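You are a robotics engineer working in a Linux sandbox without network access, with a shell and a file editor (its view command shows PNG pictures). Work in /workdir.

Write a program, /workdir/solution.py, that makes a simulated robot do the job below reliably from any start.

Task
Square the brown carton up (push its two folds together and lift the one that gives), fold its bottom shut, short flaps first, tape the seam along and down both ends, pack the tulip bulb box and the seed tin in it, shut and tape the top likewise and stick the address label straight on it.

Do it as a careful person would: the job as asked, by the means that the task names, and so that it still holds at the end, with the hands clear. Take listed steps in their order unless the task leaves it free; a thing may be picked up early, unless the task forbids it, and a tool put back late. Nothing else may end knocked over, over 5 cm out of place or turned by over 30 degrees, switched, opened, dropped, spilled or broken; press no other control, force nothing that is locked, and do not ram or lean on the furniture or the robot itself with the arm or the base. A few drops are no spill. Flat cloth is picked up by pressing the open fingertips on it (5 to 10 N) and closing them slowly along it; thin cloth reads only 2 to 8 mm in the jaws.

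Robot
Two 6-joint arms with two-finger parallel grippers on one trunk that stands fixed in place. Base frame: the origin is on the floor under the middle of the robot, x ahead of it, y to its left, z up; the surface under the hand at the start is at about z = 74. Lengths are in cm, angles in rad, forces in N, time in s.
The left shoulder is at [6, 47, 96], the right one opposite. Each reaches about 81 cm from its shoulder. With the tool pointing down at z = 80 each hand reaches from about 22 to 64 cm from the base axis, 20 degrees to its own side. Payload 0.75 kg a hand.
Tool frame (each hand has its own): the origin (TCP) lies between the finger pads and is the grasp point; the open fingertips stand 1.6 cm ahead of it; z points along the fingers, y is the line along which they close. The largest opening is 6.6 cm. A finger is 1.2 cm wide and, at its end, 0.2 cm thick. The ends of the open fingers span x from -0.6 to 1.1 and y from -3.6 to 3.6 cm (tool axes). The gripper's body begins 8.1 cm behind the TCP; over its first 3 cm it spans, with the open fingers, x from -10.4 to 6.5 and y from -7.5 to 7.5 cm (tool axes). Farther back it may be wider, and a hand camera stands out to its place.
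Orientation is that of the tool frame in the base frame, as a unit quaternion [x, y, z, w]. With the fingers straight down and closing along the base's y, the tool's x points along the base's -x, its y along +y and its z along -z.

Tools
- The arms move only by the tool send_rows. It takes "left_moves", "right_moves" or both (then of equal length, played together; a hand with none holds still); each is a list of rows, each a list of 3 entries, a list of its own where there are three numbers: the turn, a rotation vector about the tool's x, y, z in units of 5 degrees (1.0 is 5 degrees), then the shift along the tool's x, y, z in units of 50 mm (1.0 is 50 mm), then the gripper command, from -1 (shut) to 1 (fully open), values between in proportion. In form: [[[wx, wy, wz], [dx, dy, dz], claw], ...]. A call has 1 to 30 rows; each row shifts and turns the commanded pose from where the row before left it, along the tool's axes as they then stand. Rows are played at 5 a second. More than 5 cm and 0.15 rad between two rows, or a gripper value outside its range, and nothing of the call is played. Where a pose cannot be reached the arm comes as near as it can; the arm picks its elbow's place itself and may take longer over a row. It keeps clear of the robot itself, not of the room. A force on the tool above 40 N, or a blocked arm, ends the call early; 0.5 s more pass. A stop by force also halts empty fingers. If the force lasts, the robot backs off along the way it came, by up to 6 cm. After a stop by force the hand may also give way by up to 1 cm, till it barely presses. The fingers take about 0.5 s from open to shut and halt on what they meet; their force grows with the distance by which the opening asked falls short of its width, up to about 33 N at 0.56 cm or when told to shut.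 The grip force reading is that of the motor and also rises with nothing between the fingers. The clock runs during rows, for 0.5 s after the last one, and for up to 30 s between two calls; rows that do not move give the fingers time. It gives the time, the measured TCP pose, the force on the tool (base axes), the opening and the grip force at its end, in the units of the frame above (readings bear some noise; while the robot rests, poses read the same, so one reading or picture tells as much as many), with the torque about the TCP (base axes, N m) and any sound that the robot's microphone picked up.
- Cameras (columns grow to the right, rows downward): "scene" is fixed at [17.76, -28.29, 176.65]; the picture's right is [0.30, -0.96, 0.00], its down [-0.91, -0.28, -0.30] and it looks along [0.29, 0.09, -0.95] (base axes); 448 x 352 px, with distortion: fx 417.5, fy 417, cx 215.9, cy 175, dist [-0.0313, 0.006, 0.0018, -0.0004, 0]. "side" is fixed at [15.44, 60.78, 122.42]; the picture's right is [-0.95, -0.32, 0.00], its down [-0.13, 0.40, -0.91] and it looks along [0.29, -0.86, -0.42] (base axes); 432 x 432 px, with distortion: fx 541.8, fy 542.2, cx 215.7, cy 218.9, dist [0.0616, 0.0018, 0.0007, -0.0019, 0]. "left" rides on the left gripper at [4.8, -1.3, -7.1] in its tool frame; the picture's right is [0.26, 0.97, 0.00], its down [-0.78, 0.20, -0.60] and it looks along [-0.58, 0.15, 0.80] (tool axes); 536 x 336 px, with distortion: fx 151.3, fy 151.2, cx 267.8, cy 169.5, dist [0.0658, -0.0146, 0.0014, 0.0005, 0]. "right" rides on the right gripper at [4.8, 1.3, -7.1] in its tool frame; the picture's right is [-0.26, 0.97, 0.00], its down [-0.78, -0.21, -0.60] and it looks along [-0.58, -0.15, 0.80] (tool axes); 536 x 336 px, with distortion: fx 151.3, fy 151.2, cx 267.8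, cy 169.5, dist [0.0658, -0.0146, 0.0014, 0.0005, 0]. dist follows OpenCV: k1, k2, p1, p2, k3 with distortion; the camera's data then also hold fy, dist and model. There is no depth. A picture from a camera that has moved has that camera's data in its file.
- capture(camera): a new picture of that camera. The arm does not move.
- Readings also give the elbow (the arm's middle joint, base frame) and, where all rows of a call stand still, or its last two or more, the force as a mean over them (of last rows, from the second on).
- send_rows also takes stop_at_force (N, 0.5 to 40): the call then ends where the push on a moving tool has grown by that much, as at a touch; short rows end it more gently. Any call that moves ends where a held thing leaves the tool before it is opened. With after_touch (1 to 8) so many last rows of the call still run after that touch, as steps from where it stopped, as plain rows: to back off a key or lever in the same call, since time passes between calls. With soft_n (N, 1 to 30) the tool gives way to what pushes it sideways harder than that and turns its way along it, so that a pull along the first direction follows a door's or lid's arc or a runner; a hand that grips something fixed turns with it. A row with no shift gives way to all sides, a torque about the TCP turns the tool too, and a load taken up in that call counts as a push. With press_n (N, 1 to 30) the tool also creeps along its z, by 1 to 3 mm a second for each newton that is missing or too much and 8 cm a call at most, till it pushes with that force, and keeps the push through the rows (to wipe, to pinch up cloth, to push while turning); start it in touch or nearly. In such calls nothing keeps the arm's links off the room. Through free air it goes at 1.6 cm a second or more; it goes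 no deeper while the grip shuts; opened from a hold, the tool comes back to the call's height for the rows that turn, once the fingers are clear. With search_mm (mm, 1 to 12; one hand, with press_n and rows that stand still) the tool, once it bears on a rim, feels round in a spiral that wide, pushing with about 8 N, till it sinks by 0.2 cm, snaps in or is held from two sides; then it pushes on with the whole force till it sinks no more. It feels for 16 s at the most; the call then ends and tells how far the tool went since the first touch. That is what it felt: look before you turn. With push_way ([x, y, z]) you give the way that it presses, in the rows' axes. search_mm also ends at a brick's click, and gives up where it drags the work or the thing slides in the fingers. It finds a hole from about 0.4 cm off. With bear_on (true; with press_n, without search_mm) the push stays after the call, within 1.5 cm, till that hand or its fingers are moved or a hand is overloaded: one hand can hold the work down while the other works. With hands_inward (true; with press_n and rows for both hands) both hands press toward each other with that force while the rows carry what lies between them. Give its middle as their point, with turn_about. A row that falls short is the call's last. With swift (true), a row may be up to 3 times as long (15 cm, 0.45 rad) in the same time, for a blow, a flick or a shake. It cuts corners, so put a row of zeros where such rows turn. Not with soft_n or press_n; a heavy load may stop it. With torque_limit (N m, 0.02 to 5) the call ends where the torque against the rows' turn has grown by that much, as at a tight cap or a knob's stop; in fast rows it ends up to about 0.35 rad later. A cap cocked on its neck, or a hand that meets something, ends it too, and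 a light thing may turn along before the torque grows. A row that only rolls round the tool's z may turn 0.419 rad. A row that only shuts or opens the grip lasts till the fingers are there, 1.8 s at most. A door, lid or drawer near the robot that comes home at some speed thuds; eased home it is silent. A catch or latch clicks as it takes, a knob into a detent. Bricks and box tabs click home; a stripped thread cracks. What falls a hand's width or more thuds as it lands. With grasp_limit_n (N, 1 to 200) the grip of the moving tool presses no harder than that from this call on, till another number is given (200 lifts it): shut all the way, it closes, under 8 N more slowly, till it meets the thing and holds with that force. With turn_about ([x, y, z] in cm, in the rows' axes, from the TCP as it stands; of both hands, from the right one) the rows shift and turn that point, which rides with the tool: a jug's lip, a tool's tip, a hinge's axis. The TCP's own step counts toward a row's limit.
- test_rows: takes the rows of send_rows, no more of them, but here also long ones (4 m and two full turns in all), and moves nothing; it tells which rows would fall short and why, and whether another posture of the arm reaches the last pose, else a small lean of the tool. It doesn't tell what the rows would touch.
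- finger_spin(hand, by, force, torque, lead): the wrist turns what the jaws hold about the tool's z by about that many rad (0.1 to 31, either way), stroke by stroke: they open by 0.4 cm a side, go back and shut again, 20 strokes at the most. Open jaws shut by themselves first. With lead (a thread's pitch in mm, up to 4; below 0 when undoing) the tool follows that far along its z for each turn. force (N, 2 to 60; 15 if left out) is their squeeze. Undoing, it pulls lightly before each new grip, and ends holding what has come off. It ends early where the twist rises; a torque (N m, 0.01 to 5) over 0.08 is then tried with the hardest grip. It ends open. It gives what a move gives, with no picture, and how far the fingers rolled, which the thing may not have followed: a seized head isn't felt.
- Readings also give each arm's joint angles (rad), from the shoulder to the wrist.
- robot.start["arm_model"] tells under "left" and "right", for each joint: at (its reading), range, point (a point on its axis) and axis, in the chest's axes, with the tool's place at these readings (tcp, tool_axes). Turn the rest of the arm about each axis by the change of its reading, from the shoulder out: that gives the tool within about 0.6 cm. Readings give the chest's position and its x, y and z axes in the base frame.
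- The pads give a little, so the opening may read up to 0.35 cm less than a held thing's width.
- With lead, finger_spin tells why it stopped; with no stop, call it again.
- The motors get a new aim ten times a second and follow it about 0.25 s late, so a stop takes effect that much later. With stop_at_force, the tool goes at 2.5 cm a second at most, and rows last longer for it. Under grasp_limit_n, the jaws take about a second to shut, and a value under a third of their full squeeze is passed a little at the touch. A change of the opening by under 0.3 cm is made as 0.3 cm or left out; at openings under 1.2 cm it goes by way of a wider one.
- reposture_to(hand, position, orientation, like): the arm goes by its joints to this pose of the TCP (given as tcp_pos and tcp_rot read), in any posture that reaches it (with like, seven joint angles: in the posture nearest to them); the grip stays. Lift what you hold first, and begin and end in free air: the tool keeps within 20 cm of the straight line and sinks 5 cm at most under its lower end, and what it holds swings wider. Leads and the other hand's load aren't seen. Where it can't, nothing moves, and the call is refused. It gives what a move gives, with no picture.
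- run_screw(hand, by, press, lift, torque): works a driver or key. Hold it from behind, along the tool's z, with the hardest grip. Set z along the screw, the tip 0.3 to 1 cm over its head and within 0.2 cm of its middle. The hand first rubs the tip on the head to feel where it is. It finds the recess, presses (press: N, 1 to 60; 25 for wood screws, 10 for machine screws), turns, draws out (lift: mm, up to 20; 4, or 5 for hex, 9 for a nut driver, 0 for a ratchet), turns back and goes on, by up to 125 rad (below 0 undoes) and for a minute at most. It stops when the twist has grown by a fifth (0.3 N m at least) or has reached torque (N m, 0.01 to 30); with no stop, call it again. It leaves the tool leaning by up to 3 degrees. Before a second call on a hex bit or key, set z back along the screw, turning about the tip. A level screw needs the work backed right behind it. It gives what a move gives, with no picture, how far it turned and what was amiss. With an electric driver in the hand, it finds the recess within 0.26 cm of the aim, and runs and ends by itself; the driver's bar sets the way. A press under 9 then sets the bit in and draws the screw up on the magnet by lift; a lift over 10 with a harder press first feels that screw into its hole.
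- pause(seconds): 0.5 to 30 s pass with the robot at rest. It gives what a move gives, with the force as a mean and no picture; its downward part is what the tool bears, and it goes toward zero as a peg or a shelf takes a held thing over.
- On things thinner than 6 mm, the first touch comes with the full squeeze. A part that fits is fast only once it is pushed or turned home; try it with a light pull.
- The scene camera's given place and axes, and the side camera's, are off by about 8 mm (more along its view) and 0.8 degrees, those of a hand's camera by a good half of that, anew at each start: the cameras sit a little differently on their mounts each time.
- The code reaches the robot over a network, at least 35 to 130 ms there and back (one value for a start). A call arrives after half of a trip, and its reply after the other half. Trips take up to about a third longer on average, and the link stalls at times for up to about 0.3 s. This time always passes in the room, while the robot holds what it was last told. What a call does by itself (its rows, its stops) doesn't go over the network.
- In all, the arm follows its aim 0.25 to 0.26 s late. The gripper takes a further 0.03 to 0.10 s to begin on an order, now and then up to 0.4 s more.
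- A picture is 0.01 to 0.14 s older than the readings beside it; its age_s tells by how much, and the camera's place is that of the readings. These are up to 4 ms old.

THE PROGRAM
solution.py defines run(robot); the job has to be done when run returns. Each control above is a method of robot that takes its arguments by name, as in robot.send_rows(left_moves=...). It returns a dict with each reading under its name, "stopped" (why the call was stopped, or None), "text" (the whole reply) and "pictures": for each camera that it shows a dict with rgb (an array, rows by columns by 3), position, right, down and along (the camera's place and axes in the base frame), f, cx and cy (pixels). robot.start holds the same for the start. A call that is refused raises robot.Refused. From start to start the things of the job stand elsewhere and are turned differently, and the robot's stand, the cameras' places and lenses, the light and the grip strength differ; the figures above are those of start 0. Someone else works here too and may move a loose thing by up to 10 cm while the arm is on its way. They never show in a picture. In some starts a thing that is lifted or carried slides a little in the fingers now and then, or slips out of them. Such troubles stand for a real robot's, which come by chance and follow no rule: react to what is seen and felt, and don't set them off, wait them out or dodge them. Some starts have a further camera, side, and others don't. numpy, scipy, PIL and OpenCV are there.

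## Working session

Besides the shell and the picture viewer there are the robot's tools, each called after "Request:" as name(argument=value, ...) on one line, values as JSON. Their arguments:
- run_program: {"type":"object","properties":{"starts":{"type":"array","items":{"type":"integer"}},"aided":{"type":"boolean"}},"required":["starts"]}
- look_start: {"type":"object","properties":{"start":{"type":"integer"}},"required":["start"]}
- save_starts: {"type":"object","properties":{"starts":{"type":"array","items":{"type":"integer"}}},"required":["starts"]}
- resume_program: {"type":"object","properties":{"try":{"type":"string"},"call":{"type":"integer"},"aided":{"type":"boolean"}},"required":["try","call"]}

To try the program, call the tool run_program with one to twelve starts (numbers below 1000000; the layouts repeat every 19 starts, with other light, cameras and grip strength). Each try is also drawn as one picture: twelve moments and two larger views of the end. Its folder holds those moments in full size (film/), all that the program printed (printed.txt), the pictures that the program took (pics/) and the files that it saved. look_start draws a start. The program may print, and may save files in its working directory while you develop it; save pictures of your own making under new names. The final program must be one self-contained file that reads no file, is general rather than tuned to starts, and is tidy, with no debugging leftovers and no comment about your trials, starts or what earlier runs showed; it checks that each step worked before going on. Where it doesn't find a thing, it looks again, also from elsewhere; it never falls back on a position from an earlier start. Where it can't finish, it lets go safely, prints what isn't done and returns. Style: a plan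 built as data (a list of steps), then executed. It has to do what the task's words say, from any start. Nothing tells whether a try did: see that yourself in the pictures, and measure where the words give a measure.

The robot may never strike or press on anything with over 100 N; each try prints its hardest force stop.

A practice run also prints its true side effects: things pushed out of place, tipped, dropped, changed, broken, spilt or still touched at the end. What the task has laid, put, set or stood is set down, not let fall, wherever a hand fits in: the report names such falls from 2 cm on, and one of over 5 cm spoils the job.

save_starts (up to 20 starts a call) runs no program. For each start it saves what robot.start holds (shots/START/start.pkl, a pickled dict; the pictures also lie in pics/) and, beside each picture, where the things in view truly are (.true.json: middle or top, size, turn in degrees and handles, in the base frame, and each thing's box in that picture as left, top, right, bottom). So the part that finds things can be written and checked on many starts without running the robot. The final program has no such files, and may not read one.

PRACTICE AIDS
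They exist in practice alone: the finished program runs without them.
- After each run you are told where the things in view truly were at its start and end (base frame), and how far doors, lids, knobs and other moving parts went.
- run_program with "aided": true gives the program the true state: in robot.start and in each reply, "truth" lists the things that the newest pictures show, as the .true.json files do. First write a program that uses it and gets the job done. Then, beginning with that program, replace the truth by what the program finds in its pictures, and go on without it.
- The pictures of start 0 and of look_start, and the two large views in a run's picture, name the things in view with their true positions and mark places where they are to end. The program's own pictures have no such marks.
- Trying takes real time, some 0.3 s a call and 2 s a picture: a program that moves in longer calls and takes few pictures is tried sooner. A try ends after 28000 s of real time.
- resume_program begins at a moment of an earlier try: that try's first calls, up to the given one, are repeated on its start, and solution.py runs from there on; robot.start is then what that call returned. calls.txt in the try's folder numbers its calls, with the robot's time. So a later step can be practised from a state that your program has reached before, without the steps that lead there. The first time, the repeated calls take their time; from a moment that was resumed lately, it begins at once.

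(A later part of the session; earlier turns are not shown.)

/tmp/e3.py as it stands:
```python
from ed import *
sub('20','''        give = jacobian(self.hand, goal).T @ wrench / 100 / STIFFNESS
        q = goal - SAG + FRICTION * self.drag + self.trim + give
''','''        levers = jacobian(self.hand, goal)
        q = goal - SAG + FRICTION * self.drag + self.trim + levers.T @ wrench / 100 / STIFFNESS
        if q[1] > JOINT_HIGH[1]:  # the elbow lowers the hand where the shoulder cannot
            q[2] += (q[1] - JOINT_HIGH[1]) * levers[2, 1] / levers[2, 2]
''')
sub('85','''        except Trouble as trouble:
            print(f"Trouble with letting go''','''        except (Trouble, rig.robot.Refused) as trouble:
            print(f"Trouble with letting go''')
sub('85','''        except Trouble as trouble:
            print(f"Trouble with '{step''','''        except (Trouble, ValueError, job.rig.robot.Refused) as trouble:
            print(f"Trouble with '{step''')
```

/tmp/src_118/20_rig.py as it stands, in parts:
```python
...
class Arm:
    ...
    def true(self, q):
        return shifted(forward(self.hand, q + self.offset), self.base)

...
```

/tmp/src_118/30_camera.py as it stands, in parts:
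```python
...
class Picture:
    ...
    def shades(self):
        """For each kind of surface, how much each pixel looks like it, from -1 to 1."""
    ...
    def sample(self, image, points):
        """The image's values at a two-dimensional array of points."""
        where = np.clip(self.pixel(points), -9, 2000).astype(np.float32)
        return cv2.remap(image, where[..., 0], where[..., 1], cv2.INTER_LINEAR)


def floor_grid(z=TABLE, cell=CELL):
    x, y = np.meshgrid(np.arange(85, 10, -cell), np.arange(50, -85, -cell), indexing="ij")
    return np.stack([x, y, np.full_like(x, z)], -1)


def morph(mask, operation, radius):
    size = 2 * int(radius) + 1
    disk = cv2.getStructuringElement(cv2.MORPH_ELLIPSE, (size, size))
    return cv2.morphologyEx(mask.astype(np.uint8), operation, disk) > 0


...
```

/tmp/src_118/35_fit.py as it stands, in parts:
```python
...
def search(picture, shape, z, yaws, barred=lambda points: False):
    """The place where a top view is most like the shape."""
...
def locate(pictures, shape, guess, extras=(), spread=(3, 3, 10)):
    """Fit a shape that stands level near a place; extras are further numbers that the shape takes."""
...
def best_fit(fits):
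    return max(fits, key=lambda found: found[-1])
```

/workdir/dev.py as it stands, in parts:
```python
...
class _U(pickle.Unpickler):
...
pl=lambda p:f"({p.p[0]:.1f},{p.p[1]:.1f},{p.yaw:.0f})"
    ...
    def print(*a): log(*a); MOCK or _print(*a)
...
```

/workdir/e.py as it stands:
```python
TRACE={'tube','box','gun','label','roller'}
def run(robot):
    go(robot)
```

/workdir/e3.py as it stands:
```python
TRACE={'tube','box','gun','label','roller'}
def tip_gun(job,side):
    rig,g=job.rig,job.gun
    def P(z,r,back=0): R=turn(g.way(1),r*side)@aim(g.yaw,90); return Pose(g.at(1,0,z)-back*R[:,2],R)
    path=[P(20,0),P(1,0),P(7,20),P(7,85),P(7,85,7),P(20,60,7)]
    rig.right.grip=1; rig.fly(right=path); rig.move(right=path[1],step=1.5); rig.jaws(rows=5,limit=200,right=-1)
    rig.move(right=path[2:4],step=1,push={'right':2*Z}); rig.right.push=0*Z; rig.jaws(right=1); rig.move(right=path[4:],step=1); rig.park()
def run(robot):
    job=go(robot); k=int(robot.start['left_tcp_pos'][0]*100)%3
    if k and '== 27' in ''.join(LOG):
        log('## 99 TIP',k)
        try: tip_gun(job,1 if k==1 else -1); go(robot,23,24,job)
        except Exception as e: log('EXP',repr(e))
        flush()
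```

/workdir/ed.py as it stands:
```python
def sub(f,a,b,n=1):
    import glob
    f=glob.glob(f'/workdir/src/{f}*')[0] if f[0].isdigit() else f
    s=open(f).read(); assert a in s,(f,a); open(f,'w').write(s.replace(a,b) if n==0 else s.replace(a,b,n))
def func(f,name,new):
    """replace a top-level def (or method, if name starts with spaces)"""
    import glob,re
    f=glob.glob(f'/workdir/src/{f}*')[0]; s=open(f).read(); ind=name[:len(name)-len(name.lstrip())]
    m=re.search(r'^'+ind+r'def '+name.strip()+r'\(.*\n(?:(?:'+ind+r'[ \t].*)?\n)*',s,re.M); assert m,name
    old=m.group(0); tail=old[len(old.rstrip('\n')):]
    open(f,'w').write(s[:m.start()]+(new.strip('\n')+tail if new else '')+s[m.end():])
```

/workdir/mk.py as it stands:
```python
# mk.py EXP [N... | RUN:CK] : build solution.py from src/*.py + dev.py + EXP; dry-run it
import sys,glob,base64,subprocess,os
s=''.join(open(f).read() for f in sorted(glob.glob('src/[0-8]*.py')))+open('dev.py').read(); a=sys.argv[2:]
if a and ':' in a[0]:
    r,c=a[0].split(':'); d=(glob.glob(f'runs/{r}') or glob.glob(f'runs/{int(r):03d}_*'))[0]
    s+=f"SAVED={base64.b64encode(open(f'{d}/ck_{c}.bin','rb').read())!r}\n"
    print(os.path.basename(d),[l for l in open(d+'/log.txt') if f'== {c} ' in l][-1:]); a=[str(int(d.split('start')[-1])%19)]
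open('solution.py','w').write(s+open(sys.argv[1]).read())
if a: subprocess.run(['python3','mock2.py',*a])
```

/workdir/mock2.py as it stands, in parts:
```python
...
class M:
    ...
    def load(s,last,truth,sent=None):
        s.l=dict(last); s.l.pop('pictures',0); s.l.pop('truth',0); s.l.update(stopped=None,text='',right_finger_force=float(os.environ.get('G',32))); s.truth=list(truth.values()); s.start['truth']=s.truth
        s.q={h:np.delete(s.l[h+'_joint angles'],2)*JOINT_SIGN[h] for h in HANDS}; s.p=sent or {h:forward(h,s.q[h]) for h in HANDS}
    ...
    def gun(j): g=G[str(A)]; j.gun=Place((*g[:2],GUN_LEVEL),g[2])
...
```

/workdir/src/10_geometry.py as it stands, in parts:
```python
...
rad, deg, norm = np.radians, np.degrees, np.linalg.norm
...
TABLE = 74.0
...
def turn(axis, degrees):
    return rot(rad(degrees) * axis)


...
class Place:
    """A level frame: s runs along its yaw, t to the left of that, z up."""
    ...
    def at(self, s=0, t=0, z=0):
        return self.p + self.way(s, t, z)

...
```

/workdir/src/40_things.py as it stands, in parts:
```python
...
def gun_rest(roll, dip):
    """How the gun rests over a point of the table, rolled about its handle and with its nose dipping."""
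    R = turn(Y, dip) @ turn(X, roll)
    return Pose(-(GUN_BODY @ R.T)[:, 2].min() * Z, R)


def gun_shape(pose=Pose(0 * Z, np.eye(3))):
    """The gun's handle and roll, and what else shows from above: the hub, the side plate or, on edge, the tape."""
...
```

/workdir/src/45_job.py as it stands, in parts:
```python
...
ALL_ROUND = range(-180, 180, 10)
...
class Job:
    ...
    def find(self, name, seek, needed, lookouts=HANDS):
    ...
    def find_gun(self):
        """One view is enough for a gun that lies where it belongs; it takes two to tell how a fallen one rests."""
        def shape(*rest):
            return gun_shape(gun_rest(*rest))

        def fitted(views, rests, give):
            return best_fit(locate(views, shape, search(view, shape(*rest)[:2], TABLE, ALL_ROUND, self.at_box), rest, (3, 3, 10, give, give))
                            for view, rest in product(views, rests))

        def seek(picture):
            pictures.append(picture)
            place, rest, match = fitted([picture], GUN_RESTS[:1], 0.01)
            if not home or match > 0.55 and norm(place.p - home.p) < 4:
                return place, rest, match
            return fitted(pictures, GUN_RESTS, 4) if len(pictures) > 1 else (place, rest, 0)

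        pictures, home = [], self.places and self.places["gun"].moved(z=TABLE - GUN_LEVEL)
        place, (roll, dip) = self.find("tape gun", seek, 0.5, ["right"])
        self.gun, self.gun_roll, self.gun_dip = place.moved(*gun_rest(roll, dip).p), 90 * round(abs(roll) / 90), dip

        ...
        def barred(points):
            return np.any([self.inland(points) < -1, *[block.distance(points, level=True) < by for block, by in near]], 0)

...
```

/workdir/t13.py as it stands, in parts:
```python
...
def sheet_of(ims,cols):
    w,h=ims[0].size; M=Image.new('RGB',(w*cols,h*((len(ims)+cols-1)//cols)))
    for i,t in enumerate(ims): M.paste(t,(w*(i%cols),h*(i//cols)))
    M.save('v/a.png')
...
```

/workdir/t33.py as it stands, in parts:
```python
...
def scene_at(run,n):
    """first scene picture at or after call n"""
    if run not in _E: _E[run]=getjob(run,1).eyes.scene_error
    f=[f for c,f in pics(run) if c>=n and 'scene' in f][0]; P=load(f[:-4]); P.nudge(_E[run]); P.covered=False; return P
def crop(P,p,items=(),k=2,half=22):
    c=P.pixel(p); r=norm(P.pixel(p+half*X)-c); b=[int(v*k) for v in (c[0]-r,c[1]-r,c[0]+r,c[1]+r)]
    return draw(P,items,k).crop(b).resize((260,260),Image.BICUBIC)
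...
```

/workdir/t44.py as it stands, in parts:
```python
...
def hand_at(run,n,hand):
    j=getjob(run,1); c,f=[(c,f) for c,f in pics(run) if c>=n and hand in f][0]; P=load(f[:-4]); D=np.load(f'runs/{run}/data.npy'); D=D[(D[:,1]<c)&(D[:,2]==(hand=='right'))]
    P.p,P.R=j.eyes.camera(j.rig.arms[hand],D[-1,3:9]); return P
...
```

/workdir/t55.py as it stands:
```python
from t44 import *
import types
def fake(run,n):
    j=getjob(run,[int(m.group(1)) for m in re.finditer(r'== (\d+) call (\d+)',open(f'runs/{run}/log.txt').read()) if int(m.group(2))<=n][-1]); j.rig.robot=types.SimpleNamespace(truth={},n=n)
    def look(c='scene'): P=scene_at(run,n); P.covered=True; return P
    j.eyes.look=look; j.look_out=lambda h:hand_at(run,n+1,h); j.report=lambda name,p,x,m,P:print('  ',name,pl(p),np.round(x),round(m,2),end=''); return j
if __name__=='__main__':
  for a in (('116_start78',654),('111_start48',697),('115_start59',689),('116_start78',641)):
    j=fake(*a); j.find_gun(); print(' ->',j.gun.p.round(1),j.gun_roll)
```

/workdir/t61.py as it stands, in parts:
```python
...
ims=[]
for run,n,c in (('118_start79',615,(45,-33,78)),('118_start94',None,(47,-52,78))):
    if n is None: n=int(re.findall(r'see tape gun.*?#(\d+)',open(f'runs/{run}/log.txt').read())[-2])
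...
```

View /workdir/v/a.png

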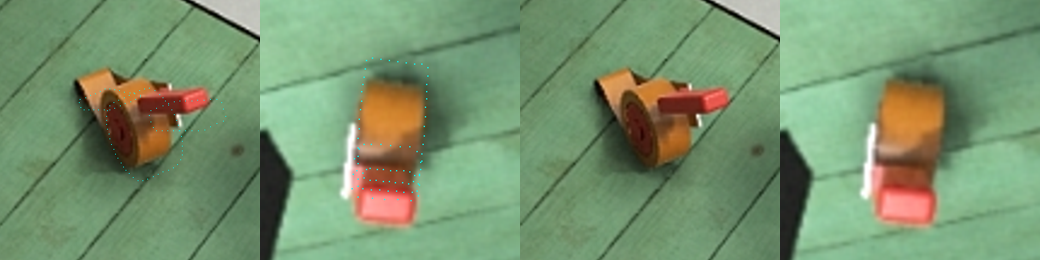

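```bash
cd /workdir && cat > t62.py <<'E'
from t55 import *
import json,glob
run,n='118_start94',734
P=scene_at(run,n); P.covered=True; Ps=[P,hand_at(run,n+1,'right')]
sh=lambda *x:gun_shape(gun_rest(*x))
ims=[]
for f in sorted(glob.glob(f'runs/{run}/pics/*true.json'))[-3:]:
    print([t for t in json.load(open(f)) if 'gun' in t['name']] if isinstance(json.load(open(f)),list) else '')
for rest in ((-90,48),(-90,55)):
  p,x,m=locate(Ps,sh,Place((45.1,-48.8,74),-28),rest,(3,3,10,4,4)); print(pl(p),x,m,gun_rest(*x).p)
  for Q in Ps: ims.append(crop(Q,p.at(9,0,4),[put(p,sh(*x))],k=3,half=19)); print(pl(search(Q,sh(*rest)[:2],TABLE,ALL_ROUND)))
sheet_of(ims,4)
E
python3 t62.py; sed -n 1,75p src/30_camera.py
```

```text
(45.0,-48.5,-26) [-87.72  47.26] 0.5121951219512195 [ 0.    0.   16.86]
(46.0,-40.5,-90)
(40.0,-46.0,-30)
(45.0,-48.5,-26) [-87.74  47.5 ] 0.524390243902439 [ 0.    0.   16.94]
(44.0,-43.0,-20)
(39.5,-45.5,-30)


# ---------------------------------------------------------------- pictures and calibration

CELL = 0.25  # cell size of top views
SURVEY = {  # joint angles that show each hand camera the table in many ways
    "left": [(-1.0, 0.35, 1.6, 0.6, 0.7, -1.85), (-0.78, 0.35, 1.4, -0.1, 1.2, -0.85),
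             (-1.0, 0.7, 1.05, -0.8, 0.6, -0.7), (-0.9, 0.25, 1.6, -0.05, 1.0, 0.2),
             (-0.45, 0.05, 1.95, -0.85, 1.05, 0.9), (-1.1, 0.45, 1.25, 0.05, 1.3, 1.4),
             (-0.76, 0.3, 1.5, -0.1, 1.15, 2.1), (-0.8, 0.4, 1.35, -0.75, 0.7, 2.6)],
    "right": [(0.15, -0.24, 2.17, 0.0, 1.17, -1.9), (0.8, -0.05, 1.95, -0.1, 1.05, -1.2),
              (0.5, 0.05, 2.05, 0.85, 0.9, -0.1), (0.65, -0.05, 2.1, -0.45, 0.9, 0.5),
              (-0.05, -0.2, 2.3, 1.25, 1.4, 0.85), (-0.3, -0.2, 2.25, 1.05, 1.0, 1.4),
              (0.9, 0.5, 1.1, -0.2, 1.4, 1.65), (0.7, 0.1, 1.6, 0.0, 1.35, 2.3)]}


class Picture:
    """A picture with its camera's place."""

    covered = True  # whether the grey arms may hide something in it

    def __init__(self, data):
        self.rgb = np.asarray(data["rgb"])
        self.log = np.log(self.rgb.astype(np.float32) + 12)
        self.p = vec(*data["position"])
        self.R = frame(vec(*data["along"]), vec(*data["right"]))
        self.K = np.array([[data["f"], 0, data["cx"]], [0, data.get("fy", data["f"]), data["cy"]], [0, 0, 1]])
        self.dist = vec(*data.get("dist", [0] * 5))

    @cached_property
    def tints(self):
        """Red over green, green over blue and brightness, with the table as the measure of the light."""
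        green = is_green(self.log)
        log = self.log - (np.median(self.log[green], 0) if green.mean() > 0.01 else vec(4.55, 4.82, 4.57))
        return log[..., 0] - log[..., 1] - 0.27, log[..., 1] - log[..., 2] + 0.25, log.mean(-1)

    @cached_property
    def shades(self):
        """For each kind of surface, how much each pixel looks like it, from -1 to 1."""
        warm, yellow, light = self.tints

        def shade(*terms):
            return np.clip(np.min(terms, 0), -1, 1).astype(np.float32)

        colourless = shade((warm + 0.13) / 0.1, (0.16 - warm) / 0.08, (0.21 - yellow) / 0.1)
        return {"card": shade((warm + 0.02) / 0.15, (yellow - 0.18) / 0.12),
                "lit card": shade((warm + 0.02) / 0.15, (light - 0.05) / 0.3),
                "red": shade((warm - 0.35) / 0.2, (0.36 - yellow) / 0.2),
                "grey": shade((warm + 0.16) / 0.06, (0.12 - warm) / 0.06, (0.13 - yellow) / 0.06, (0.05 - light) / 0.15),
                "metal": shade(colourless, (light + 0.12) / 0.2),
                "pale": shade(colourless, (light - 0.05) / 0.25),
                "paper": shade(colourless, (light - 0.3) / 0.3)}

    def nudge(self, by):
        self.p, self.R = self.p + by[:3], rot(by[3:]) @ self.R

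    def pixel(self, points):
        local = (np.asarray(points) - self.p) @ self.R
        x, y = np.moveaxis(local[..., :2] / np.maximum(local[..., 2:], 1e-3), -1, 0)
        k1, k2, p1, p2, k3 = self.dist
        r = np.minimum(x * x + y * y, 4.5)
        gain = 1 + r * (k1 + r * (k2 + r * k3))
        bent = [x * gain + 2 * p1 * x * y + p2 * (r + 2 * x * x), y * gain + p1 * (r + 2 * y * y) + 2 * p2 * x * y]
        return np.stack(bent, -1) * np.diag(self.K)[:2] + self.K[:2, 2]

    def ray(self, pixels):
        pixels = np.asarray(pixels, float)
        flat = cv2.undistortPoints(pixels.reshape(-1, 1, 2), self.K, self.dist).reshape(pixels.shape)
        return np.concatenate([flat, np.ones_like(flat[..., :1])], -1) @ self.R.T

    def ground(self, pixels, z):
        """Where the rays through these pixels meet height z."""
        ray = self.ray(pixels)
        return self.p + ray * (z - self.p[2]) / ray[..., 2:]
```

View /workdir/v/a.png

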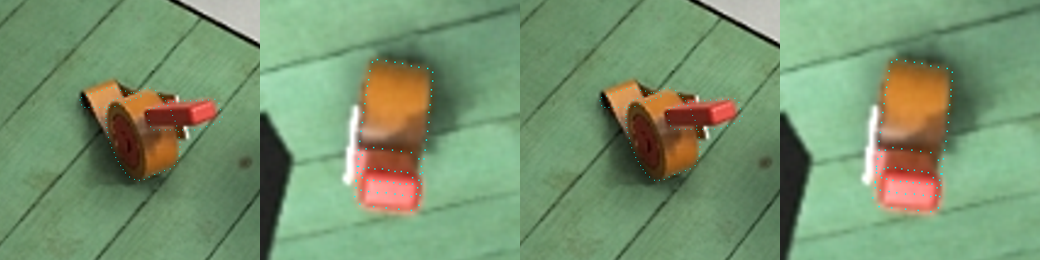

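```bash
cd /workdir && cat ed.py && cat > /tmp/p.py <<'E'
from ed import *
func('35','search','''def search(picture, shape, z, yaws, barred=lambda points: False, near=None):
    """The place where a top view is most like the shape; told near which point that is, it allows for the slant of the view."""
    cell = 0.5
    half = int(max(norm(corners[:, :2], axis=1).max() for _, corners in shape) / cell) + (5 if near is None else 15)
    views = [picture.sample(picture.shades[shade], floor_grid(z + corners[:, 2].max(), cell)) for shade, corners in shape]
    grid, found = floor_grid(z, cell), []
    penalty = 9.0 * barred(grid)
    for yaw in yaws:
        likeness = -penalty
        for (_, corners), view in zip(shape, views):
            corners = corners @ turn(Z, yaw).T
            if near is not None:
                rays = picture.p - near - corners
                corners = corners + rays * (corners[:, 2].max() - corners[:, 2:]) / rays[:, 2:]
            inside = np.zeros((2 * half + 1,) * 2, np.uint8)
            cv2.fillConvexPoly(inside, cv2.convexHull((half - corners[:, 1::-1] / cell).round().astype(np.int32)), 1)
            ring = morph(inside, cv2.MORPH_DILATE, 4) & (inside == 0)
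            likeness = likeness + cv2.filter2D(view, -1, inside / inside.sum() - ring / ring.sum())
        found.append((likeness.max(), Place(grid.reshape(-1, 3)[likeness.argmax()], yaw)))
    return max(found, key=lambda f: f[0])[1]
''')
sub('45','''        def fitted(views, rests, give):
            return best_fit(locate(views, shape, search(view, shape(*rest)[:2], TABLE, ALL_ROUND, self.at_box), rest, (3, 3, 10, give, give))
                            for view, rest in product(views, rests))
''','''        def guesses(view, rest):
            first = search(view, shape(*rest)[:2], TABLE, ALL_ROUND, self.at_box)
            return first, search(view, shape(*rest)[:2], TABLE, ALL_ROUND, self.at_box, first.p)

        def fitted(views, rests, give):
            return best_fit(locate(views, shape, guess, rest, (3, 3, 10, give, give))
                            for view, rest in product(views, rests) for guess in guesses(view, rest))
''')
sub('45','self.find("tape gun", seek, 0.5, ["right"])','self.find("tape gun", seek, 0.4, ["right"])')
E
PYTHONPATH=. python3 /tmp/p.py && python3 mk.py e3.py && cat > t62.py <<'E'
from t55 import *
for a in (('118_start94',734),('118_start79',615),('116_start78',654),('111_start48',697),('115_start59',689)):
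    j=fake(*a); t0=time.time()
    try: j.find_gun(); print(' ->',j.gun.p.round(1),j.gun_roll,round(time.time()-t0))
    except Exception as e: print(repr(e))
E
python3 t62.py; python3 mock2.py 3 | tail -3
```

```text
def sub(f,a,b,n=1):
    import glob
    f=glob.glob(f'/workdir/src/{f}*')[0] if f[0].isdigit() else f
    s=open(f).read(); assert a in s,(f,a); open(f,'w').write(s.replace(a,b) if n==0 else s.replace(a,b,n))
def func(f,name,new):
    """replace a top-level def (or method, if name starts with spaces)"""
    import glob,re
    f=glob.glob(f'/workdir/src/{f}*')[0]; s=open(f).read(); ind=name[:len(name)-len(name.lstrip())]
    m=re.search(r'^'+ind+r'def '+name.strip()+r'\(.*\n(?:(?:'+ind+r'[ \t].*)?\n)*',s,re.M); assert m,name
    old=m.group(0); tail=old[len(old.rstrip('\n')):]
    open(f,'w').write(s[:m.start()]+(new.strip('\n')+tail if new else '')+s[m.end():])
   tape gun (45.7,-65.3,50) [-0.  0.] 0   tape gun (45.0,-48.5,-25) [-89.  48.] 0.54 -> [ 45.  -48.5  90.9] 90 9
   tape gun (40.7,-32.9,-26) [0. 0.] 0   tape gun (40.4,-31.2,-14) [-87.  47.] 0.54 -> [ 40.4 -31.2  90.7] 90 10
   tape gun (23.4,-54.6,-1) [ 0. -0.] 0   tape gun (22.7,-53.5,5) [-91. -14.] 0.57 -> [ 22.7 -53.5  79. ] 90 10
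   tape gun (29.3,-45.7,-19) [0. 0.] 0   tape gun (28.3,-45.7,-15) [-89. -21.] 0.84 -> [ 28.3 -45.7  77.4] 90 9
   tape gun (35.0,-58.5,1) [-0.  0.] 0   tape gun (34.5,-57.6,21) [173.   1.] 0.63 -> [ 34.5 -57.6  77.5] 180 10
3 calls 440 rows 3168 17s {'7.stand_carton r stand': 0.5, '26. r gun': -1.2}
```

```bash
cd /workdir && python3 mk.py e.py && cp -r src /tmp/src_122
```

```text
(no output)
```

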